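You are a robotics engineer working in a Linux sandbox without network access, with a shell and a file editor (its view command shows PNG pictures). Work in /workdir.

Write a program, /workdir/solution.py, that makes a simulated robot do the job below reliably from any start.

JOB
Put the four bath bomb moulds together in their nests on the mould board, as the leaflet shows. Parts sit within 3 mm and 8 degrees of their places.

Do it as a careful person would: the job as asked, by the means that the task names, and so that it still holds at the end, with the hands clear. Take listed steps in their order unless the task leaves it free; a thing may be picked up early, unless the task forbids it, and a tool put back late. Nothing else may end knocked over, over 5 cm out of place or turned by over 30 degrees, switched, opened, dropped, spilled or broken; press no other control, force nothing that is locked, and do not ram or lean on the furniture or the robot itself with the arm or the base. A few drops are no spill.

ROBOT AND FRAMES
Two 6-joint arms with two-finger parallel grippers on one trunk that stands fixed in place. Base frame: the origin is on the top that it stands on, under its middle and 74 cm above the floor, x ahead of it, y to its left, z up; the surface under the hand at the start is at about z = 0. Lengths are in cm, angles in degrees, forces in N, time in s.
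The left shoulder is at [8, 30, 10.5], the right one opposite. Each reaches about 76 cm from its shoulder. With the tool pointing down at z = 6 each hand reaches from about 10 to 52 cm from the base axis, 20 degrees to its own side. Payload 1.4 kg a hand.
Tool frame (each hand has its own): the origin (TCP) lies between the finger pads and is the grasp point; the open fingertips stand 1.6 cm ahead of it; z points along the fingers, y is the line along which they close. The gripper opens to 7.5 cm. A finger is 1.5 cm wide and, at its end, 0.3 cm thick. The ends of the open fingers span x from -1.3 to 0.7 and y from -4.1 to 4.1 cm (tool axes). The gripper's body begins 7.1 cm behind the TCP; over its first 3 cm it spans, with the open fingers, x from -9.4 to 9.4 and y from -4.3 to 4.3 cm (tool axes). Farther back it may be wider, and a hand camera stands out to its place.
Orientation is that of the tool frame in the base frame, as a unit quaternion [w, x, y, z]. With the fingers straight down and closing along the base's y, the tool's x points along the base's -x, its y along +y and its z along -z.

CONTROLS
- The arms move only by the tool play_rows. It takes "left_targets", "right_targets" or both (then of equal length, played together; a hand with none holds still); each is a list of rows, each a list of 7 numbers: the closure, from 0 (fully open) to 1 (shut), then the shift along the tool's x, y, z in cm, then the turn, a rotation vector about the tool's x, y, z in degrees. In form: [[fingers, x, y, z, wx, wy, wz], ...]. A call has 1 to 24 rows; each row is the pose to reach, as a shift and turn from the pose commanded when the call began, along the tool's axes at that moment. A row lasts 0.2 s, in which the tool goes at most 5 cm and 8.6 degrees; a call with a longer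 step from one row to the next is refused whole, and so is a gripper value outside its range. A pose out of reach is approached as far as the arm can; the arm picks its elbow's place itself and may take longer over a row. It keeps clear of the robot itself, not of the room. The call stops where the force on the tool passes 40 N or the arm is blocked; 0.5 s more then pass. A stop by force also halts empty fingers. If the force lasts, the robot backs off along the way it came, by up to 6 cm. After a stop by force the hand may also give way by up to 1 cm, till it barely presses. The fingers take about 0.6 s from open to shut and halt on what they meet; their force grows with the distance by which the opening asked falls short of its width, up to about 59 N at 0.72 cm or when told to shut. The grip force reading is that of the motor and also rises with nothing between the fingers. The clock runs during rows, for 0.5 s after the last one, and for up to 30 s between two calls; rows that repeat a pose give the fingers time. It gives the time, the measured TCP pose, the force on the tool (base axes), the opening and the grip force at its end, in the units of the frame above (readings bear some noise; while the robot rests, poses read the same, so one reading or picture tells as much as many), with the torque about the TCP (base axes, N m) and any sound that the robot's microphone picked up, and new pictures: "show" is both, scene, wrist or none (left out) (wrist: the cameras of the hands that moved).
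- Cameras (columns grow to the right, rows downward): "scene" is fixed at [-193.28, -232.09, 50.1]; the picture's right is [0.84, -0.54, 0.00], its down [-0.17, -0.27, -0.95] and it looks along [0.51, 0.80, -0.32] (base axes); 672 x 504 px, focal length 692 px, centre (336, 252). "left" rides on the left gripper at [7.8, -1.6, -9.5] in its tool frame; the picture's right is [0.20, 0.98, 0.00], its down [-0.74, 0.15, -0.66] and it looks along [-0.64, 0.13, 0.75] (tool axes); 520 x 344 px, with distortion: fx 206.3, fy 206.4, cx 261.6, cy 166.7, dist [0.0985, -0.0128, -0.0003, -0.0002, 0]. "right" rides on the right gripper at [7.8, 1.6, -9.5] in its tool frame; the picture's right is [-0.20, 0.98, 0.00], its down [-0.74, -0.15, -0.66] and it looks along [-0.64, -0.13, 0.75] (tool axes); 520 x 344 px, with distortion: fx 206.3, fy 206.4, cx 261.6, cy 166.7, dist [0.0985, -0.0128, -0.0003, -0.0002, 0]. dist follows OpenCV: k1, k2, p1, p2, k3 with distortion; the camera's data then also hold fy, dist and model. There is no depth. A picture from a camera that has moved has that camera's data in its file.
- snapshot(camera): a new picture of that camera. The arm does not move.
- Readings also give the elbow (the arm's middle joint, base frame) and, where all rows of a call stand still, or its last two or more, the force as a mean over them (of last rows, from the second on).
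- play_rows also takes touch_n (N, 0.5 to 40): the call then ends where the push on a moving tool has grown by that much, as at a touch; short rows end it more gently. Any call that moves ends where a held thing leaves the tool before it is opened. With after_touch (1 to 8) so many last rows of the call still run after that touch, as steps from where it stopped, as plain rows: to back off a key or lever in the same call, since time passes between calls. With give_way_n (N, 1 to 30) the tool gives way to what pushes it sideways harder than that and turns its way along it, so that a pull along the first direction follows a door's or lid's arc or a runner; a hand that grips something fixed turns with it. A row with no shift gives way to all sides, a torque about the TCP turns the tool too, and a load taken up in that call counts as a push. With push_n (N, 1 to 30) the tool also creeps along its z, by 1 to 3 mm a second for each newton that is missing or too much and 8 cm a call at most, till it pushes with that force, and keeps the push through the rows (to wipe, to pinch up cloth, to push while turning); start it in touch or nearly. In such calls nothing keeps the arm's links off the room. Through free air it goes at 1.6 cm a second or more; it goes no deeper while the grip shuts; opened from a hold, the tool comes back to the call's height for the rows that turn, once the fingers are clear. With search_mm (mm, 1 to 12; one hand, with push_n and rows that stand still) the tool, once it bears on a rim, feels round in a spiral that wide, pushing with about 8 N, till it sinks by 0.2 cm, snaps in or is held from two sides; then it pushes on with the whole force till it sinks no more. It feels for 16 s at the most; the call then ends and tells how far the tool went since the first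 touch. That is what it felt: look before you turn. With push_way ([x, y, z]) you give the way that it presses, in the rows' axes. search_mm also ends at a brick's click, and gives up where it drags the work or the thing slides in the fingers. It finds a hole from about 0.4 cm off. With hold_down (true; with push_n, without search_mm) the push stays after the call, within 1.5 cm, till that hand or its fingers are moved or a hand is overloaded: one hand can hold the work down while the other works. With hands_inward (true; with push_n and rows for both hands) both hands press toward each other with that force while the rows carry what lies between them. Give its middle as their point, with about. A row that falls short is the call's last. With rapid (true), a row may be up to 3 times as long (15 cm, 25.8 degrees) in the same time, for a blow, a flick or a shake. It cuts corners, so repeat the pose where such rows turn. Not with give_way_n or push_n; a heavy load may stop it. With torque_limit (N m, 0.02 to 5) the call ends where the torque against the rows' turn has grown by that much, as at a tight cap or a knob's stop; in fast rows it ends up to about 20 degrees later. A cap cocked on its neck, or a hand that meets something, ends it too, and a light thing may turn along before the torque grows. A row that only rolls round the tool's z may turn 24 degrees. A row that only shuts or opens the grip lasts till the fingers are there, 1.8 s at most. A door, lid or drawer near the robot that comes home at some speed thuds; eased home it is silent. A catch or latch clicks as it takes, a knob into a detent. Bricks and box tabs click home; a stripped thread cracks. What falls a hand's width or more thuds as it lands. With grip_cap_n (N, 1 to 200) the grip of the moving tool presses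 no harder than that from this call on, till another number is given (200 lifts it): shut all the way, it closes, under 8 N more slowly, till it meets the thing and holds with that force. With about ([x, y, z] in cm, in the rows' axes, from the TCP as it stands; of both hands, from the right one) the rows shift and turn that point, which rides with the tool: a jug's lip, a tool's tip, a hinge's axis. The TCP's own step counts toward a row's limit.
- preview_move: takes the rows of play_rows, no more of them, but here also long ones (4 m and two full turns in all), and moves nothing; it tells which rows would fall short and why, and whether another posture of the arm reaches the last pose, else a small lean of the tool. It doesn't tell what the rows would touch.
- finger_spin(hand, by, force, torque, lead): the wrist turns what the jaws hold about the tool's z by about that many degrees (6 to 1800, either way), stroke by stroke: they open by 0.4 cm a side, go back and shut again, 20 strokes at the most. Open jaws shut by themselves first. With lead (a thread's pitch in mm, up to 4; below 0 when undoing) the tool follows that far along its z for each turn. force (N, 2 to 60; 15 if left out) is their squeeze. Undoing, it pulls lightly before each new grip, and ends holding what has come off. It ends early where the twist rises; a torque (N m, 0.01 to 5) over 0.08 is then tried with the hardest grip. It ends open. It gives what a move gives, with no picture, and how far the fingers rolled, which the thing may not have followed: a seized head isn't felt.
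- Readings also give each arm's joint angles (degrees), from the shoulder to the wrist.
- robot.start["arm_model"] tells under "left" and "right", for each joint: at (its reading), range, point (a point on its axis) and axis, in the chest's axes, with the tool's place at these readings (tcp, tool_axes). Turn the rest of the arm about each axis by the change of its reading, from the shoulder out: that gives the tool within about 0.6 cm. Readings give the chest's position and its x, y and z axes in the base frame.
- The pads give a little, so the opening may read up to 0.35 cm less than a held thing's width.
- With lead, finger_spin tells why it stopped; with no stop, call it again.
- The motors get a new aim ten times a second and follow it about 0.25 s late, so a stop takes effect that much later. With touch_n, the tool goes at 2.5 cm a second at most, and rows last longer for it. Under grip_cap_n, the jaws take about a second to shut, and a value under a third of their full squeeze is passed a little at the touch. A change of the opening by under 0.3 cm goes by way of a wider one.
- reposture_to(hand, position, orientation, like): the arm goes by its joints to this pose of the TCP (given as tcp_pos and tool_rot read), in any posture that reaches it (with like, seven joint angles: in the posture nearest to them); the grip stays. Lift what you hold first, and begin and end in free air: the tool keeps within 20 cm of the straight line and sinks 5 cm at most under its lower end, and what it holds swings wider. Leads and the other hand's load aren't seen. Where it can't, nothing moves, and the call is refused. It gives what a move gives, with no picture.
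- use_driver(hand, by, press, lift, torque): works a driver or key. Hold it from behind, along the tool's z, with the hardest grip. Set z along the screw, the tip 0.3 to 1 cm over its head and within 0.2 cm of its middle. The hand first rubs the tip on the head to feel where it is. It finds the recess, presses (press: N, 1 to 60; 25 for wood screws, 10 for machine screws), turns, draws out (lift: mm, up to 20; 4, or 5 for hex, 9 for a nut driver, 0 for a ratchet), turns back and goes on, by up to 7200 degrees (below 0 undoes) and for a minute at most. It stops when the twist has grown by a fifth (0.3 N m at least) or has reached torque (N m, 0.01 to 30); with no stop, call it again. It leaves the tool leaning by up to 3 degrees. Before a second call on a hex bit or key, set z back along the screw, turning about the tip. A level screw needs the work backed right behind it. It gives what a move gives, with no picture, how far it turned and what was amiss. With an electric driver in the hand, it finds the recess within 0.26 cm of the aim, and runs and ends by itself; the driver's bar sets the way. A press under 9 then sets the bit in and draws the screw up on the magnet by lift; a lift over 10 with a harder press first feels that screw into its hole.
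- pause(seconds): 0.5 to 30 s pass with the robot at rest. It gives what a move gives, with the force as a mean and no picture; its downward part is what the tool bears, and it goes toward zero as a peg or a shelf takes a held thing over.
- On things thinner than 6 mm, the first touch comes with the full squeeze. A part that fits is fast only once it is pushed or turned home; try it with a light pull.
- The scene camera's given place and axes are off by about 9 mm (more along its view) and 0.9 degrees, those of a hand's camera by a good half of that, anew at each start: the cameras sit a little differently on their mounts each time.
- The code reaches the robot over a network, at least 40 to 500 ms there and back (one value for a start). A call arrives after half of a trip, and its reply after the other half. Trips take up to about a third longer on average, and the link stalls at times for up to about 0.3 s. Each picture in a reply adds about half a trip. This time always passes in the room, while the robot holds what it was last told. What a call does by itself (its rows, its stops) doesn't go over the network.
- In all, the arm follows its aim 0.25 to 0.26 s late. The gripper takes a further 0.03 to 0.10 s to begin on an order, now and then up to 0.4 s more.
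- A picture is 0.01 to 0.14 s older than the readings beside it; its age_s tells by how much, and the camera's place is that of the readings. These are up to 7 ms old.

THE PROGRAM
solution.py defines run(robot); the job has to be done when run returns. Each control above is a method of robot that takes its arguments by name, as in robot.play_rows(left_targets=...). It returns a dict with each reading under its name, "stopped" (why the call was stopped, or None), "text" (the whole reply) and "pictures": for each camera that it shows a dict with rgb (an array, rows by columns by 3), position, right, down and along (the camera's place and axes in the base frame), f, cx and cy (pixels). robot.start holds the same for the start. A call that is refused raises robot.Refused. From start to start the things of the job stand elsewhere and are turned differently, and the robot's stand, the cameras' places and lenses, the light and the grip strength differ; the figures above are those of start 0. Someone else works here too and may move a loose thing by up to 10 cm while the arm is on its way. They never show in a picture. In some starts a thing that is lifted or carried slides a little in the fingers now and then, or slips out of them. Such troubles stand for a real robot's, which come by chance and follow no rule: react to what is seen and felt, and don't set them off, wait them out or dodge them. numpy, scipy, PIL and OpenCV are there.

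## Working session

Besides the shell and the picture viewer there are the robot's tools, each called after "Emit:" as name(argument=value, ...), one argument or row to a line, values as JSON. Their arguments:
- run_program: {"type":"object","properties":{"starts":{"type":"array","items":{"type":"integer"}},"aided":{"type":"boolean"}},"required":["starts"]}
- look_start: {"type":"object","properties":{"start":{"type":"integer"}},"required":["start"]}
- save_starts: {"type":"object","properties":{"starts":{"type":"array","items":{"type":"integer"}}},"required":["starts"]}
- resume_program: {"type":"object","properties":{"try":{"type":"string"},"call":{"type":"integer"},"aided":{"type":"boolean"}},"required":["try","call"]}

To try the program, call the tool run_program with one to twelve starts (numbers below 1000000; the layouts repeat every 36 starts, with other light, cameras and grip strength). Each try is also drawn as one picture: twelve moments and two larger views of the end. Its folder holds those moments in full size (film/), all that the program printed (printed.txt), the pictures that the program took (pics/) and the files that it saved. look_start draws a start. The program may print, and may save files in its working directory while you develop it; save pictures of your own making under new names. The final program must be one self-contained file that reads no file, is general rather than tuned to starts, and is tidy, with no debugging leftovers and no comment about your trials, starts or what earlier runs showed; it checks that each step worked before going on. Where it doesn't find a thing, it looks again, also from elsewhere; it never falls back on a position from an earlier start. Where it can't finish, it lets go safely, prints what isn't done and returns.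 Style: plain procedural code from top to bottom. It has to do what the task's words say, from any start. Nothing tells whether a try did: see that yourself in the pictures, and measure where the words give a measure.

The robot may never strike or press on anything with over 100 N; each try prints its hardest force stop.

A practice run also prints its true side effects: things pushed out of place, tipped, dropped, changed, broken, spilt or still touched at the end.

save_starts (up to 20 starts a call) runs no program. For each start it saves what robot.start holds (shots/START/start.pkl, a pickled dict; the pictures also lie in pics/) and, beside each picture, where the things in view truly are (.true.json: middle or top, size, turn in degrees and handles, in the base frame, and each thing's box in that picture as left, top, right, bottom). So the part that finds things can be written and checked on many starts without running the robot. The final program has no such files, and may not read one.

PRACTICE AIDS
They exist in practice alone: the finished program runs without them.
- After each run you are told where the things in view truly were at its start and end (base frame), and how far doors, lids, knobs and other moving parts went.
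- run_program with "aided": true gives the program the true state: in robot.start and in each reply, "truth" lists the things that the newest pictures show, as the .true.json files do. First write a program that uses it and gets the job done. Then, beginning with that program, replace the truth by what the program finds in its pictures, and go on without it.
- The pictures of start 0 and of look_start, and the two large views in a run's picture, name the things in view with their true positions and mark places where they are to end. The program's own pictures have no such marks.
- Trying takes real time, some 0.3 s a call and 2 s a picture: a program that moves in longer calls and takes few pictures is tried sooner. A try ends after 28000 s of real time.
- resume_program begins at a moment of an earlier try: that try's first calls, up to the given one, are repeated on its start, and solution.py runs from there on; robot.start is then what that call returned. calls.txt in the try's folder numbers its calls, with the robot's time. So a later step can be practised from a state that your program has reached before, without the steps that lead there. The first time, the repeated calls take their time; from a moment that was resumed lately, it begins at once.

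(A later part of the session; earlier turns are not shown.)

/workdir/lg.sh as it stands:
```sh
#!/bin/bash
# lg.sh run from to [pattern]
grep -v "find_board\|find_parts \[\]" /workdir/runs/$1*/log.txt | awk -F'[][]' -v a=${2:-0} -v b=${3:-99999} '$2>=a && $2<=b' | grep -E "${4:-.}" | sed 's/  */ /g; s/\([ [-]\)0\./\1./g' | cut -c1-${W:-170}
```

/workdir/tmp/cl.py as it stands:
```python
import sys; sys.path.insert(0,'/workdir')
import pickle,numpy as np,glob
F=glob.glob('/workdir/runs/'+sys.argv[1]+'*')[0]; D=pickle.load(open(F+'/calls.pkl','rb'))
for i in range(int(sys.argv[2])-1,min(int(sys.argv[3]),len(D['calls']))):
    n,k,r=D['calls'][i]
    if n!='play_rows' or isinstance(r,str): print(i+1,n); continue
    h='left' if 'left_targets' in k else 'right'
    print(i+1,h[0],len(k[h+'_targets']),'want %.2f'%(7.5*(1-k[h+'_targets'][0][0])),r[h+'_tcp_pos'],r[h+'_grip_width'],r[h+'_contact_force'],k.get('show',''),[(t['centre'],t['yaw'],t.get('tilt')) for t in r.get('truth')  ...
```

```bash
cd /workdir && export OMP_NUM_THREADS=1 OPENBLAS_NUM_THREADS=1 && W=200 ./lg.sh 033_start193 76 135 | grep -v GUARD; python3 tmp/cl.py 033_start193 88 108 'heart mould base' | cut -c1-200; echo ----; W=200 ./lg.sh 033_start196 50 110 | grep -v GUARD;  python3 tmp/cl.py 033_start196 62 94 'heart mould base' | cut -c1-200; echo; W=200 ./lg.sh 033_start203 40 62;  python3 tmp/cl.py 033_start203 52 59 | cut -c1-200
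```

```text
[77] obs err [-.04 -.02 .1 -.02] rel [ .2 .13 4.7 .66 -.02] s6 board 200/99 stab 70/88
[78] carry h 1.49 miss [-.09 .01 -.21] F [-.3, -.4, .7] 
[79] obs err [.04 .02 .1 .21] rel [-.01 -.03 1.5 .5 .21] s3 board 202/98 stab 70/85
[82] carry h .94 miss [.05 .1 .14] F [-1.6, -1.9, -1.0] 
[83] obs err [-.04 .01 .11 .01] rel [-.09 .06 .91 .27 .01] s2 board 199/97 stab 70/87
[86] carry h .67 miss [ .03 .08 -.13] F [.5, .8, .4] 
[87] obs err [. .01 .07 .1 ] rel [-.15 -.03 .67 .32 .1 ] s6 board 202/97 stab 70/82
[90] carry h .92 miss [.03 .07 .12] F [-3.0, -2.0, -1.0] 
[91] obs err [.02 .01 .07 .16] rel [-.14 -.03 .97 .44 .16] s7 board 200/97 stab 70/90
[92] carry h .03 miss [.04 .04 .08] F [-.9, .5, 2.3] push
[93] obs err [-.02 -.01 .06 .12] rel [-.07 .04 .06 .1 .12] s0 board 207/98 stab 70/90
[97] obs err [-.01 -.02 .1 -.17] rel [-.06 .03 .1 .8 -.17] s6 board 203/98 stab 77/90
[97] SEATED star base rel [-.06 .03 .1 .8 -.17]
[102] MOVED heart mould base [15.5, 32.3, .7] -168.0 -> [13.5, 26.4, .7] -169.0 0
[102] PLAN heart base left cost 5.30 slack 0 polar [13.33 9.57 2.35 46.05 .01 . ] theta 0 direct False
[103] MOVED heart mould base [13.5, 26.4, .7] -169.0 -> [13.1, 25.3, .7] -169.0 0
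[103] obs NONE err [ 1.75 7.23 .15 -.63] s0 heab 75/0
[103] TROUBLE Lost('heart base') 4 ['assemble', 'advance', 'pick', 'see_part']
[105] SEARCH
[111] find_parts ['heab', 'hexp', 'stas'] 
[125] TROUBLE Impasse('no grasp brings the heart base to its nest') 5 ['assemble', 'advance', 'pick', 'approach']
[125] SEARCH
[127] obs err [-.02 -.04 .12 .88] rel [-.07 .02 .12 .29 .88] s2 board 336/99 stab 72/84
[127] SEATED star base rel [-.07 .02 .12 .29 .88]
[127] SEARCH
[129] find_parts ['heap', 'heab', 'stas'] 
88 r 2 want 0.00 [37.03, 8.26, 5.25] 4.52 [0.5, 0.5, 0.2]  [([15.5, 32.3, 0.7], -168.0, 0)]
89 r 2 want 0.00 [36.94, 8.31, 5.46] 4.52 [-1.3, -0.7, -0.3]  [([15.5, 32.3, 0.7], -168.0, 0)]
90 r 2 want 0.00 [37.08, 8.36, 5.53] 4.52 [-3.0, -2.0, -1.0]  [([15.5, 32.3, 0.7], -168.0, 0)]
91 r 1 want 0.00 [37.08, 8.36, 5.54] 4.52 [0.2, -0.5, -0.4] wrist [([15.5, 32.3, 0.7], -168.0, 0)]
92 r 4 want 0.00 [37.16, 8.29, 4.59] 4.52 [-0.9, 0.5, 2.3]  [([15.5, 32.3, 0.7], -168.0, 0)]
93 r 1 want 0.00 [37.16, 8.3, 4.59] 4.52 [-0.4, 0.9, 2.1] wrist [([15.5, 32.3, 0.7], -168.0, 0)]
94 r 1 want 5.82 [37.15, 8.29, 4.4] 5.84 [0.3, 0.7, 0.8]  [([15.5, 32.3, 0.7], -168.0, 0)]
95 r 1 want 5.82 [37.15, 8.29, 4.4] 5.84 [0.3, 0.8, 1.6]  [([15.5, 32.3, 0.7], -168.0, 0)]
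96 r 7 want 5.82 [36.37, 8.33, 7.65] 5.84 [1.6, 1.7, -0.3]  [([15.5, 32.3, 0.7], -168.0, 0)]
97 r 1 want 5.82 [36.38, 8.33, 7.62] 5.84 [-0.1, -0.4, -0.7] wrist [([15.5, 32.3, 0.7], -168.0, 0)]
98 r 16 want 5.82 [34.24, -22.68, 15.75] 5.84 [0.6, 1.3, 0.5]  [([15.5, 32.3, 0.7], -168.0, 0)]
99 r 16 want 5.82 [19.7, -49.24, 19.8] 5.84 [-0.7, 1.2, -0.6]  [([15.5, 32.3, 0.7], -168.0, 0)]
100 preview_move
101 l 1 want 6.49 [18.68, 48.82, 19.33] 6.48 [-0.5, 0.5, 0.8]  [([15.5, 32.3, 0.7], -168.0, 0)]
102 l 11 want 6.49 [16.15, 32.84, 5.72] 6.48 [1.3, 0.4, 0.7]  [([13.5, 26.4, 0.7], -169.0, 0)]
103 l 1 want 6.49 [16.14, 32.8, 5.7] 6.48 [0.6, 0.0, 1.0] wrist [([13.1, 25.3, 0.7], -169.0, 0)]
104 preview_move
105 l 10 want 6.49 [16.05, 32.89, 10.72] 6.48 [-0.9, -0.3, -0.3]  [([13.1, 25.3, 0.7], -169.0, 0)]
106 preview_move
107 l 7 want 6.49 [26.77, 30.61, 12.78] 6.48 [-1.3, -0.2, -1.6]  [([13.1, 25.3, 0.7], -169.0, 0)]
108 l 1 want 7.50 [26.72, 30.53, 12.71] 7.52 [-0.9, -0.8, 0.1]  [([13.1, 25.3, 0.7], -169.0, 0)]
----
[51] obs err [ .03 -.05 .08 .27] rel [ .22 .07 4.68 .85 -.73] s4 board 208/97 stab 69/91
[52] carry h 1.47 miss [-.08 .11 -.23] F [-.4, .3, .0] 
[53] obs err [.03 .01 .04 .35] rel [-.1 -.04 1.44 .47 .35] s1 board 212/97 stab 69/97
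[54] carry h .82 miss [ .05 -.02 .02] F [.3, .5, .7] 
[55] obs err [.01 .03 .04 .25] rel [-.01 .07 .84 .15 .25] s0 board 209/97 stab 69/95
[56] carry h .04 miss [.03 .04 .09] F [-.6, .0, 2.6] push
[57] obs err [ .04 -.01 .05 .14] rel [-.08 .04 .05 .03 .14] s1 board 210/96 stab 69/88
[61] obs err [.04 .01 .05 .37] rel [-.07 .06 .05 .72 .37] s1 board 215/97 stab 80/97
[61] SEATED star base rel [-.07 .06 .05 .72 .37]
[65] PLAN heart base right cost 2.17 slack 0 polar [81.52 31.01 2.48 95.38 21. . ] theta 21 direct True
[66] find_parts [('heab', array([9.94, .59, .32]), 'err [-.86 -.11 .32 .51]')] s1 heab 81/72 | s7 heab 81/72
[68] MOVED heart mould base [10.8, .7, .7] 177.0 -> [5.8, 4.5, .7] -160.0 0
[69] obs NONE err [ 4.14 -3.91 .32 -22.49] s0 heab 80/3 | s0 heab 81/4
[69] TROUBLE Lost('heart base') 3 ['assemble', 'advance', 'pick']
[71] SEARCH
[74] find_parts ['heab', 'stas'] 
[82] PLAN heart base left cost 4.54 slack 0 polar [-91.12 25.14 2.55 -69.75 42. -. ] theta 42 direct True
[83] find_parts [('heab', array([4.82, 4.4 , .42]), 'err [-.98 -.1 .42 .16]')] s0 heab 76/82 | s3 heab 76/80
[86] obs err [-.97 -.11 .42 .28] s1 heab 76/86
[90] MOVED heart mould base [5.8, 4.5, .7] -160.0 -> [2.1, 2.8, .7] -126.0 0
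[92] TROUBLE Lost('heart base') 3 ['assemble', 'advance', 'pick']
[94] SEARCH
[97] find_parts ['hexp', 'stap'] 
[97] stray [3.54 4.36 2. ] reach 31 area 4 whole 1.00
[104] find_parts ['stas'] 
[107] stray [3.93 3.59 2. ] reach 30 area 3 whole .94
62 preview_move
63 r 20 want 5.84 [29.23, -13.09, 8.39] 5.85 [-0.9, -1.3, 0.6]  [([10.8, 0.7, 0.7], 177.0, 0)]
64 r 20 want 5.84 [11.58, 1.5, 6.1] 5.85 [0.0, -1.3, 0.4]  [([10.8, 0.7, 0.7], 177.0, 0)]
65 r 1 want 6.58 [11.53, 1.54, 6.05] 6.55 [0.9, 0.5, 0.5]  [([10.8, 0.7, 0.7], 177.0, 0)]
66 r 1 want 6.58 [11.53, 1.53, 6.05] 6.55 [0.4, 0.0, 0.8] wrist [([10.8, 0.7, 0.7], 177.0, 0)]
67 preview_move
68 r 5 want 6.58 [10.85, 1.77, 4.26] 6.55 [0.8, -0.5, 0.8]  [([5.8, 4.5, 0.7], -160.0, 0)]
69 r 1 want 6.58 [10.85, 1.76, 4.26] 6.55 [0.9, -0.7, 0.0] wrist [([5.8, 4.5, 0.7], -160.0, 0)]
70 preview_move
71 r 10 want 6.58 [11.97, 1.7, 9.5] 6.55 [-0.9, -0.8, -0.3]  [([5.8, 4.5, 0.7], -160.0, 0)]
72 r 7 want 6.58 [20.32, -4.75, 12.88] 6.55 [-0.2, 1.0, 0.0]  [([5.8, 4.5, 0.7], -160.0, 0)]
73 r 1 want 7.50 [20.34, -4.72, 13.02] 7.5 [0.2, 0.8, -0.5]  [([5.8, 4.5, 0.7], -160.0, 0)]
74 r 1 want 7.50 [20.34, -4.72, 13.02] 7.5 [-0.3, 0.4, -0.3] wrist [([5.8, 4.5, 0.7], -160.0, 0)]
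75 r 23 want 7.50 [27.07, -28.88, 17.52] 7.5 [0.1, 0.9, 0.4]  [([5.8, 4.5, 0.7], -160.0, 0)]
76 r 23 want 7.50 [19.02, -48.61, 19.36] 7.5 [-0.6, 0.2, 0.0]  [([5.8, 4.5, 0.7], -160.0, 0)]
77 preview_move
78 preview_move
79 l 1 want 6.58 [18.52, 47.9, 18.95] 6.6 [0.4, 0.2, 0.0]  [([5.8, 4.5, 0.7], -160.0, 0)]
80 l 17 want 6.58 [25.74, 34.44, 16.63] 6.6 [-0.7, 0.3, -0.3]  [([5.8, 4.5, 0.7], -160.0, 0)]
81 l 17 want 6.58 [24.09, 17.99, 12.8] 6.6 [-0.6, 0.5, -0.5]  [([5.8, 4.5, 0.7], -160.0, 0)]
82 l 17 want 6.58 [7.88, 4.42, 5.63] 6.6 [0.7, 1.3, -0.6]  [([5.8, 4.5, 0.7], -160.0, 0)]
83 l 1 want 6.58 [7.89, 4.44, 5.63] 6.6 [0.9, -0.4, 0.0] wrist [([5.8, 4.5, 0.7], -160.0, 0)]
84 preview_move
85 l 5 want 6.58 [7.29, 4.2, 3.79] 6.6 [0.2, 0.0, 0.7]  [([5.8, 4.5, 0.7], -160.0, 0)]
86 l 1 want 6.58 [7.29, 4.21, 3.79] 6.6 [1.3, 1.2, 0.2] wrist [([5.8, 4.5, 0.7], -160.0, 0)]
87 preview_move
88 l 5 want 6.58 [6.65, 3.96, 2.28] 6.6 [0.3, 0.1, 0.5]  [([5.8, 4.5, 0.7], -160.0, 0)]
89 l 2 want 6.58 [6.71, 3.72, 2.43] 6.6 [-0.1, -1.2, 0.2]  [([5.8, 4.5, 0.7], -160.0, 0)]
90 l 1 want 0.00 [6.72, 3.58, 2.55] 0.0 [0.0, 0.0, -0.4]  [([2.1, 2.8, 0.7], -126.0, 0)]
91 l 1 want 0.00 [6.72, 3.58, 2.56] 0.0 [-0.3, -0.3, 0.3]  [([2.1, 2.8, 0.7], -126.0, 0)]
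92 l 1 want 6.58 [6.73, 3.57, 2.56] 6.57 [1.1, 0.5, -1.3]  [([2.1, 2.8, 0.7], -126.0, 0)]
93 preview_move
94 l 11 want 6.58 [9.14, 4.49, 7.68] 6.57 [-1.2, 0.4, -1.2]  [([2.1, 2.8, 0.7], -126.0, 0)]

[46] leaflet True (array([42.46, 11.78]), np.float64(-.1))
[46] find_parts ['rouc', 'stas'] 
[46] find_parts ['heab', 'rouc', 'stas'] 
[46] find_parts ['heab', 'rouc', 'stas'] 
[46] find_parts ['heab', 'stab'] 
[46] find_parts ['heap', 'heas', 'hexc', 'roup'] 
[46] find_parts ['hexc'] 
[46] find_parts ['heas', 'hexc'] 
[46] find_parts ['heap', 'hexp', 'roup'] 
[46] find_parts ['heap', 'hexc', 'roup'] 
[46] find_parts ['hexc'] 
[46] find_parts ['heap', 'heas'] 
[46] find_parts ['roup'] 
[46] find_parts ['hexp', 'roup'] 
[46] find_parts ['heap', 'hexc'] 
[46] find_parts ['heab', 'hexp', 'roup'] 
[46] SEARCH
[51] find_parts ['stas'] 
[53] find_parts ['heab', 'hexp', 'stas'] 
[56] STOPPED stopped in row 16 (right hand): the arm was blocked; the commanded pose is now the measured one
[60] find_parts ['rouc', 'stap'] 
[60] leaflet True (array([41.37, 9.86]), np.float64(-2.4))
52 l 7 want 7.50 [34.65, 31.18, 13.39] 7.51 [0.0, -0.2, 0.3]  []
53 l 1 want 7.50 [34.67, 31.13, 13.35] 7.51 [-1.0, 0.2, -0.1] wrist []
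54 l 12 want 7.50 [18.59, 49.02, 19.43] 7.51 [0.3, -0.9, 0.4]  []
55 r 16 want 7.50 [12.1, -54.37, 19.45] 7.51 [0.4, -0.5, -0.9]  []
56 r 16 want 7.50 [1.41, -53.1, 18.66] 7.51 [-0.1, -0.3, 0.7]  []
57 r 16 want 7.50 [12.05, -54.18, 19.62] 7.51 [0.2, 0.2, 0.3]  []
58 r 16 want 7.50 [21.71, -50.47, 21.24] 7.51 [0.2, 0.3, -0.5]  []
59 l 6 want 7.50 [15.98, 48.27, 18.1] 7.51 [-0.2, -1.0, -0.7]  []
```

```bash
cd /workdir; ls; ls runs | tail -40; wc -l src/*.py core.py; diff core.py tmp/core_v30.py && echo same
```

```text
cal1.py
cal2.py
cal3.py
cal4.py
calf.py
cam.py
chk.py
core.py
dg.py
e1.py
e2.py
e3.py
e4.py
e5.py
err1.py
geo.py
hue.py
kin.py
lay.py
leaf.py
lg.sh
mk.sh
mont.py
ov.py
pics
rp.py
runs
shape.py
shots
solution.py
src
start0
t1.py
tab.py
tmp
v.py
030_start127
030_start128
030_start129
030_start131
030_start132
030_start134
030_start136
030_start137
030_start140
030_start146
030_start150
030_start153
031_start134
031_start140
031_start150
031_start153
032_start180
032_start181
032_start182
032_start183
032_start184
032_start185
032_start186
032_start187
032_start188
032_start189
032_start190
032_start191
033_start192
033_start193
033_start194
033_start195
033_start196
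033_start197
033_start198
033_start199
033_start200
033_start201
033_start202
033_start203
   395 src/a_base.py
   706 src/b_see.py
   497 src/c_move.py
   650 src/d_job.py
   220 src/z_dev.py
  2248 core.py
  4716 total
same
```

```bash
cd /workdir; cat src/a_base.py
```

```text
"""Put the four bath bomb moulds together in their nests on the mould board.

The hand cameras find the board, the leaflet and the parts. One Kalman filter, fed by
fitting the known shapes to the picture edges, holds where they are and how each arm's
readings are off. Each part is lined up with its place by sight, lowered and checked.
Lengths are in cm, angles in radians, poses are 4 x 4 matrices.
"""
import re
from contextlib import suppress
from itertools import product
from types import SimpleNamespace as Record

import cv2
import numpy as np
from numpy import radians as rad
from scipy.spatial import ConvexHull
from scipy.spatial.transform import Rotation

HANDS = ("left", "right")
ORDER = ("star base", "heart base", "star sleeve", "heart sleeve", "hexagon cup", "round cup",
         "hexagon plunger", "round plunger", "star plunger", "heart plunger")

# The moulds, as seen from above with the board upright as in the leaflet.
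HEART_HALF = np.array([(0.177, -2.159), (2.181, 0.138), (2.396, 0.754), (2.297, 1.414),
                       (1.873, 1.923), (1.241, 2.159), (0.569, 2.026)])
NEST = {"heart": (-4.31, 4.225), "star": (4.31, 4.3), "round": (-4.31, -4.035), "hexagon": (4.32, -4.015)}
SYMMETRY = {"heart": 1, "star": 5, "round": 12, "hexagon": 6}
HUE = {"heart": (-24, 15), "star": (46, 20), "round": (184, 22), "hexagon": (-98, 22)}
HEIGHT = {"base": 1.4, "sleeve": 4.4, "cup": 4.4, "plunger": 5.4}
BOARD_TOP, RIM_TOP = 1.2, 1.7

# The two pans, which lie on either side in front of the leaflet.
PAN_FLOOR, PAN_RIM, PAN_HALF, PAN_PLACES = 0.4, 1.1, (9.75, 10.5), ((-10.5, -23.5), (-10.5, 23.5))

# The coloured drawings on the leaflet: to the left of its middle, and up along its face.
LEAFLET_TILT = rad(30)
DRAWINGS = {
    "heart": [(1.5, 26.9), (-8.8, 26.9), (6.1, 22.9), (-4.2, 22.8), (16.4, 9.3), (4.1, 11.1), (-10.3, 9.9)],
    "star": [(5.7, 26.9), (-4.8, 26.9), (2.9, 22.0), (-7.5, 21.8), (13.1, 8.5), (-0.9, 9.8), (-15.4, 9.8)],
    "round": [(-19.2, 26.9), (-13.2, 21.0), (17.6, 6.6), (5.9, 7.6), (-10.3, 4.8)],
    "hexagon": [(-15.1, 26.9), (-16.6, 20.2), (14.3, 5.8), (1.0, 6.4), (-15.4, 4.8)]}

# The arm and the gripper. A finger's y is counted outward from its pad.
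UPPER_ARM, FOREARM, FOREARM_BEND, WRIST = 26.4, np.hypot(24.5, 6.0), np.arctan2(6.0, 24.5), 7.41
TOOL_OFFSET = np.array([4.4, 0.0, 16.63])
DOWN = np.diag([-1.0, 1.0, -1.0])
JOINT_LOW, JOINT_HIGH = rad([-135, -80, 20, -88, -88, -118]), rad([135, 118, 172, 88, 88, 118])
FRICTION = rad([0.12, 0.33, 0.27, 0.2, 0.25, 0.22])
FULL_OPENING, EMPTY, GRIP_FORCE = 7.5, 0.8, 45
LEANS = (-35, -28, -20, -10, 0, 7, 14, 21, 28, 35, 42)
SIDE_LEANS = (-150, -138, -110, -90, -77, -69, -62, -55, -45, 45, 55, 65, 73, 80, 90, 110, 140, 152)
RELEASE_TILTS = ((0, 0), (12, 0.7), (21, 1.4), (30, 2.5), (90, 10), (107, 11))
FINGER_EDGES = (([(0.666, 0.416, 0.935), (0.62, 0.787, -1.065), (0.68, 2.162, -4.565)], 1),
                ([(-1.036, 0.031, 0.935), (-2.833, 0.119, -1.065), (-4.924, 0.269, -3.365)], -1))
FINGER_HULL = np.array([(0.8, -0.03, 1.8), (-0.6, -0.03, 1.8), (0.8, 0.45, 1.8), (-0.6, 0.45, 1.8),
                        (0.8, -0.03, -7), (0.8, 3.0, -5.5), (-5.3, -0.03, -3.3), (-9.6, -0.03, -6),
                        (-9.6, 3.0, -6)])
FINGER_POINTS = np.array([(0.66, 0.3, 1.6), (-0.45, 0.3, 1.6), (0.65, 0.6, 0), (-1.8, 0.4, 0.1),
                          (0.65, 1.2, -2), (-3.3, 0.6, -1.6), (0.68, 2.2, -4.5), (-4.9, 1.0, -3.4),
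                          (-7.2, 1.8, -4.6), (0.68, 2.3, -6), (-4.4, 2.3, -5.4), (-9.4, 2.3, -5.6),
                          (-9.4, 0, -5.6), (-1.9, 2.3, -5.2), (-6.9, 2.3, -5.5), (-1.6, 1.5, -3)])
BODY_BALLS = np.array([(-7.4, 2.3, -8, 2.1), (-7.4, -2.3, -8, 2.1), (-1.3, 2.3, -8, 2.1),
                       (-1.3, -2.3, -8, 2.1), (-4.4, 0, -12, 3.2), (3, 0, -11, 1.5)])

# What the filter holds for an arm: joint offsets, sag, tool offset and a passing wobble.
WOBBLE = np.r_[[0.1] * 3, rad([0.3] * 3)]
ARM_SPREAD = np.r_[rad([2.5] * 6), rad([0.8] * 3), [0.2] * 3, rad([0.4] * 3), WOBBLE]

# How many pixels away edges are sought, round by round, for a thing whose pose is only roughly known.
WIDE_REACHES = (16, 12, 8, 5, 3, 3, 2, 2)


class Trouble(Exception):
    """A step did not work out."""


class Lost(Trouble):
    """A thing is no longer where it was."""


class Impasse(Trouble):
    """A search for a thing, or for a grasp on it, came to nothing."""


class NoWay(Trouble):
    """There is no clear path to a pose."""


# ---------------------------------------------------------------- poses

def turn(axis, angle):
    """Rotation matrices about a coordinate axis."""
    R = np.zeros(np.shape(angle) + (3, 3))
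    i, j = (axis + 1) % 3, (axis + 2) % 3
    R[..., axis, axis] = 1
    R[..., i, i] = R[..., j, j] = np.cos(angle)
    R[..., j, i], R[..., i, j] = np.sin(angle), -np.sin(angle)
    return R


def vector(*parts):
    return np.stack(np.broadcast_arrays(*parts), -1)


def pose(R=np.eye(3), t=(0, 0, 0)):
    T = np.zeros(np.broadcast_shapes(np.shape(R)[:-2], np.shape(t)[:-1]) + (4, 4))
    T[..., :3, :3], T[..., :3, 3], T[..., 3, 3] = R, t, 1
    return T


def flat(x, y, z, yaw=0.0):
    return pose(turn(2, yaw), vector(x, y, z))


def inv(T):
    return np.linalg.inv(T)


def apply(T, points):
    return np.asarray(points) @ np.swapaxes(T[..., :3, :3], -1, -2) + T[..., None, :3, 3]


def nudge(d):
    """The pose of a shift and a rotation vector."""
    d = np.array(d, float)
    R = Rotation.from_rotvec(d[..., 3:].reshape(-1, 3)).as_matrix()
    return pose(R.reshape(d.shape[:-1] + (3, 3)), d[..., :3])


def twist(T):
    """The shift and the rotation vector of a pose."""
    turned = Rotation.from_matrix(T[..., :3, :3].reshape(-1, 3, 3)).as_rotvec()
    return np.concatenate([T[..., :3, 3], turned.reshape(T.shape[:-2] + (3,))], -1)


def adjoint(T):
    """Maps a small nudge before T to the same nudge after T."""
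    back = inv(T)
    R = back[:3, :3]
    return np.block([[R, np.cross(back[:3, 3], R.T).T], [np.zeros((3, 3)), R]])


def wrap(angle, period=2 * np.pi):
    return (angle + period / 2) % period - period / 2


def yaw_of(T):
    return np.arctan2(T[..., 1, 0], T[..., 0, 0])


def tilt_of(T):
    return np.arccos(np.clip(T[..., 2, 2], -1, 1))


def length(v):
    return np.linalg.norm(v, axis=-1)


# ---------------------------------------------------------------- shapes

def normals(outline):
    side = np.roll(outline, -1, 0) - outline
    return side[:, ::-1] * [1, -1] / length(side)[:, None]


def grow(outline, by):
    n = normals(outline)
    m = np.roll(n, 1, 0)
    return outline + by * (n + m) / (1 + (n * m).sum(1))[:, None]


def polygon(radius, corners):
    a = np.arange(corners) * 2 * np.pi / corners
    return radius * vector(np.cos(a), np.sin(a))


def outline_of(family):
    if family == "heart":
        return np.vstack([HEART_HALF, [(0, 1.486)], HEART_HALF[::-1] * [-1, 1]])
    if family == "star":
        ray = np.array([(2.395, -0.256), (2.395, 0.256), (1.21, 0.879)])
        return np.vstack([ray @ turn(2, rad(90 + 72 * k))[:2, :2].T for k in range(5)])
    return polygon(2.349, 24) if family == "round" else polygon(2.499, 6)


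def prisms_of(name):
    """A thing as prisms: outer outline, inner outline or None, bottom, top, and the bevels there."""
    if name == "board":
        return [(grow(outline_of(f), 0.8) + at, grow(outline_of(f), 0.46) + at, BOARD_TOP, RIM_TOP, 0, 0.09)
                for f, at in NEST.items()]
    family, kind = name.split()
    outline = outline_of(family)
    if kind == "base":
        return [(grow(outline, 0.03), None, 0, HEIGHT[kind], 0.16, 0.16)]
    if kind == "plunger":
        at = (0, 0.13 if family == "heart" else 0)
        return [(grow(outline, 0.03), None, 0, 1.8, 0.05, 0.12), (polygon(0.9, 16) + at, None, 1.8, 3.93, 0, 0),
                (polygon(1.26, 16) + at, None, 3.93, HEIGHT[kind], 0.1, 0.1)]
    outer, inner, floor = grow(outline, 0.4), grow(outline, 0.1), HEIGHT["base"]
    if kind == "sleeve":
        return [(outer, inner, 0, HEIGHT[kind], 0.03, 0.06)]
    return [(outer, None, 0, floor, 0.03, None), (outer, inner, floor, HEIGHT[kind], None, 0.06)]


def walls_of(prisms, fat=0.0):
    walls = []
    for k, (outer, inner, low, high, *_) in enumerate(prisms):
        for ring in [grow(outer, fat)] + ([] if inner is None else [grow(inner, -fat)]):
            walls += [(*a, *b, low, high + fat, k) for a, b in zip(ring, np.roll(ring, -1, 0))]
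    return np.array(walls)


def make_shape(name):
    """Points along a thing's edges, each with its direction, its two faces' normals and its bevel."""
    prisms, rows = prisms_of(name), []
    for outer, inner, low, high, low_bevel, high_bevel in prisms:
        for ring in [outer] + ([] if inner is None else [inner[::-1]]):
            faces = np.c_[normals(ring), np.zeros(len(ring))]
            for i, (a, b) in enumerate(zip(ring, np.roll(ring, -1, 0))):
                edges = [((*a, low), (*b, low), (0, 0, -1), low_bevel),
                         ((*a, high), (*b, high), (0, 0, 1), high_bevel)]
                if ring is outer and np.cross(faces[i - 1], faces[i])[2] > 0:
                    edges.append(((*a, low), (*a, high), faces[i - 1], 0))
                for start, end, other, bevel in (edge for edge in edges if edge[3] is not None):
                    way = np.subtract(end, start)
                    count = max(1, round(length(way) / 0.3))
                    rows += [(start + way * (k + 0.5) / count, way / length(way), faces[i], other,
                              (bevel, inner is not None, ring is not outer)) for k in range(count)]
    points, ways, face, other, notes = np.array(rows, float).transpose(1, 0, 2)
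    return Record(prisms=prisms, points=points, ways=ways, face=face, other=other, bevel=notes[:, :1],
                  thin=notes[:, 1] > 0, hollow=notes[:, 2] > 0,
                  walls=walls_of(prisms), fat_walls=walls_of(prisms, 0.12))


SHAPES = {name: make_shape(name) for name in ("board",) + ORDER}


def family_of(name):
    return name.split()[0]


def kind_of(name):
    return name.split()[-1]


def kin_of(name):
    return [other for other in ORDER if family_of(other) == family_of(name)]


def period_of(name):
    return 2 * np.pi / SYMMETRY.get(family_of(name), 1)


def middle_of(name):
    return flat(0, 0, HEIGHT[kind_of(name)] / 2)


def flips_of(name):
    """Bases and sleeves are the same either way up."""
    over = middle_of(name) @ pose(turn(1, np.pi)) @ inv(middle_of(name))
    return [np.eye(4)] + [over] * (kind_of(name) in ("base", "sleeve"))


def holder_of(name):
    """The part that another one goes over or into, if any."""
    family, kind = name.split()
    tube = family + (" sleeve" if family + " sleeve" in ORDER else " cup")
    return {"sleeve": family + " base", "plunger": tube}.get(kind)


def seat_of(name):
    """A part's place in the board's frame, and how high above it the part begins to engage."""
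    rest, entry = 0, HEIGHT["base"] if kind_of(name) == "sleeve" else RIM_TOP - BOARD_TOP
    if kind_of(name) == "plunger":
        rest, entry = HEIGHT["base"], HEIGHT["sleeve"] - HEIGHT["base"]
    return flat(*NEST[family_of(name)], BOARD_TOP + rest), entry


def hidden_by_walls(walls, eye, points):
    """Which points have a solid made of these walls between them and the eye."""
    d = eye - points
    side = walls[:, 2:4] - walls[:, :2]
    ax, ay = walls[:, 0] - points[:, :1], walls[:, 1] - points[:, 1:2]
    den = d[:, :1] * side[:, 1] - d[:, 1:2] * side[:, 0] + 1e-12
    t, s = (ax * side[:, 1] - ay * side[:, 0]) / den, (ax * d[:, 1:2] - ay * d[:, :1]) / den
    z, meets, near = points[:, 2:] + t * d[:, 2:], (s >= 0) & (s < 1), 0.03 / length(d)
    hidden = (meets & (t > near[:, None]) & (t < 1) & (z > walls[:, 4]) & (z < walls[:, 5])).any(1)
    for k in np.unique(walls[:, 6]):
        own = walls[:, 6] == k
        for level in walls[own][0, 4:6]:
            cap = (level - points[:, 2]) / (d[:, 2] + 1e-12)
            inside = (meets[:, own] & (t[:, own] > cap[:, None])).sum(1) % 2 == 1
            hidden |= (cap > near) & (cap < 1) & inside
    return hidden


def hidden_by_hull(corners, eye, points):
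    """Which points have the convex hull of these corners between them and the eye."""
    planes = ConvexHull(corners).equations
    start = planes[:, :3] @ eye + planes[:, 3]
    rate = (points - eye) @ planes[:, :3].T + 1e-12
    t = -start / rate
    return np.where(rate < 0, t, 0).max(1) < np.where(rate > 0, t, 1).min(1)


def box_corners(low, high):
    return np.array(list(product(*zip(low, high))), float)


def on_fingers(points, opening):
    """Points given for one finger, on both fingers in the tool frame."""
    one = points + vector(0, np.divide(opening, 2), 0)[..., None, :]
    return np.concatenate([one, one * (1, -1, 1)], -2)


def hidden_by_gripper(opening, eye, points):
    hulls = np.split(on_fingers(FINGER_HULL, opening), 2) + [box_corners((-10, -5, -20), (1, 5, -5.6))]
    return np.any([hidden_by_hull(hull, eye, points) for hull in hulls], 0)


def leaflet_boxes():
    """The leaflet's prop, its card and the press beside it, as convex corner sets in the leaflet's frame."""
    prop = [(x, y, z) for y in (-17, 17) for x, z in ((0, 0), (15.3, 26.5), (19.6, 26.5), (19.6, 0))]
    card = [(x + back, y, z) for y in (-21, 21) for x, z in ((0, 0), (15.3, 26.5)) for back in (0, 1.8)]
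    return [np.array(prop), np.array(card), box_corners((-8.4, 43, 0), (13, 150, 8)),
            box_corners((-2, 41.5, 0), (10, 150, 29))]


# ---------------------------------------------------------------- the arms

def hand_pose(position, yaw, lean):
    """Fingers down and closing level, leaning forward, with the camera looking along yaw."""
    return pose(turn(2, yaw) @ turn(1, -np.asarray(lean)) @ DOWN, position)


def arm_points(arm, q):
    """Shoulder, elbow, wrist joint and roll centre, and the tool's pose, for joint angles."""
    swing, shoulder, elbow, wrist, side, roll = np.moveaxis(q, -1, 0)

    def along(pitch):
        return vector(np.sin(pitch) * np.cos(swing), np.sin(pitch) * np.sin(swing), np.cos(pitch))

    points = [arm.base + 2 * along(np.pi / 2)]
    for link, pitch in ((UPPER_ARM, shoulder), (FOREARM, shoulder + elbow - FOREARM_BEND),
                        (WRIST, shoulder + elbow + wrist)):
        points.append(points[-1] + link * along(pitch))
    R = turn(2, swing) @ turn(1, pitch - np.pi) @ turn(0, side) @ turn(2, roll) @ DOWN
    return points, pose(R, points[-1] + R @ TOOL_OFFSET)


def forward(arm, q):
    return arm_points(arm, q)[1]


def inverse(arm, T):
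    """Joint angles for tool poses. Out of reach, the elbow comes out beyond its limit."""
    R = T[..., :3, :3]
    centre = T[..., :3, 3] - R @ TOOL_OFFSET - arm.base
    swing = np.arctan2(centre[..., 1], centre[..., 0])
    M = turn(2, -swing) @ R @ DOWN
    pitch = np.arctan2(M[..., 0, 2], M[..., 2, 2]) + np.pi
    out = length(centre[..., :2]) - 2 - WRIST * np.sin(pitch)
    up = centre[..., 2] - WRIST * np.cos(pitch)
    bend = np.arccos(np.clip((out ** 2 + up ** 2 - UPPER_ARM ** 2 - FOREARM ** 2)
                             / (2 * UPPER_ARM * FOREARM), -1, 1))
    shoulder = np.arctan2(out, up) - np.arctan2(FOREARM * np.sin(bend), UPPER_ARM + FOREARM * np.cos(bend))
    elbow = bend + FOREARM_BEND
    return vector(swing, shoulder, elbow, pitch - shoulder - elbow,
                  -np.arcsin(np.clip(M[..., 1, 2], -1, 1)), np.arctan2(M[..., 1, 0], M[..., 1, 1]))


def joint_error(arm, q, errors):
    """How far the joints stand from their readings: fixed offsets, and sag under the hand's weight."""
    points, T = arm_points(arm, q)
    weight = apply(T, [(-4, 0, -15)])[..., 0, :]
    outward = vector(np.cos(q[..., 0]), np.sin(q[..., 0]), 0)
    levers = vector(*[((weight - p) * outward).sum(-1) / 30 for p in points[:3]])
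    sag = errors[..., 6:9] * levers
    return errors[..., :6] + vector(0, sag[..., 0], sag[..., 1], sag[..., 2], 0, 0)


def true_tool(arm, q, errors):
    """Where the tool truly is at these joint readings."""
    return forward(arm, q + joint_error(arm, q, errors)) @ nudge(errors[..., 9:15] + errors[..., 15:21])


def joints_for(S, arm, T):
    """The joint readings at which the tool truly is at T."""
    errors = S.state[arm.slot]
    q = inverse(arm, T @ inv(nudge(errors[9:15] + errors[15:21])))
    return q - joint_error(arm, q - errors[:6], errors)


def tool_now(S, arm):
    return true_tool(arm, arm.q, S.state[arm.slot])
```

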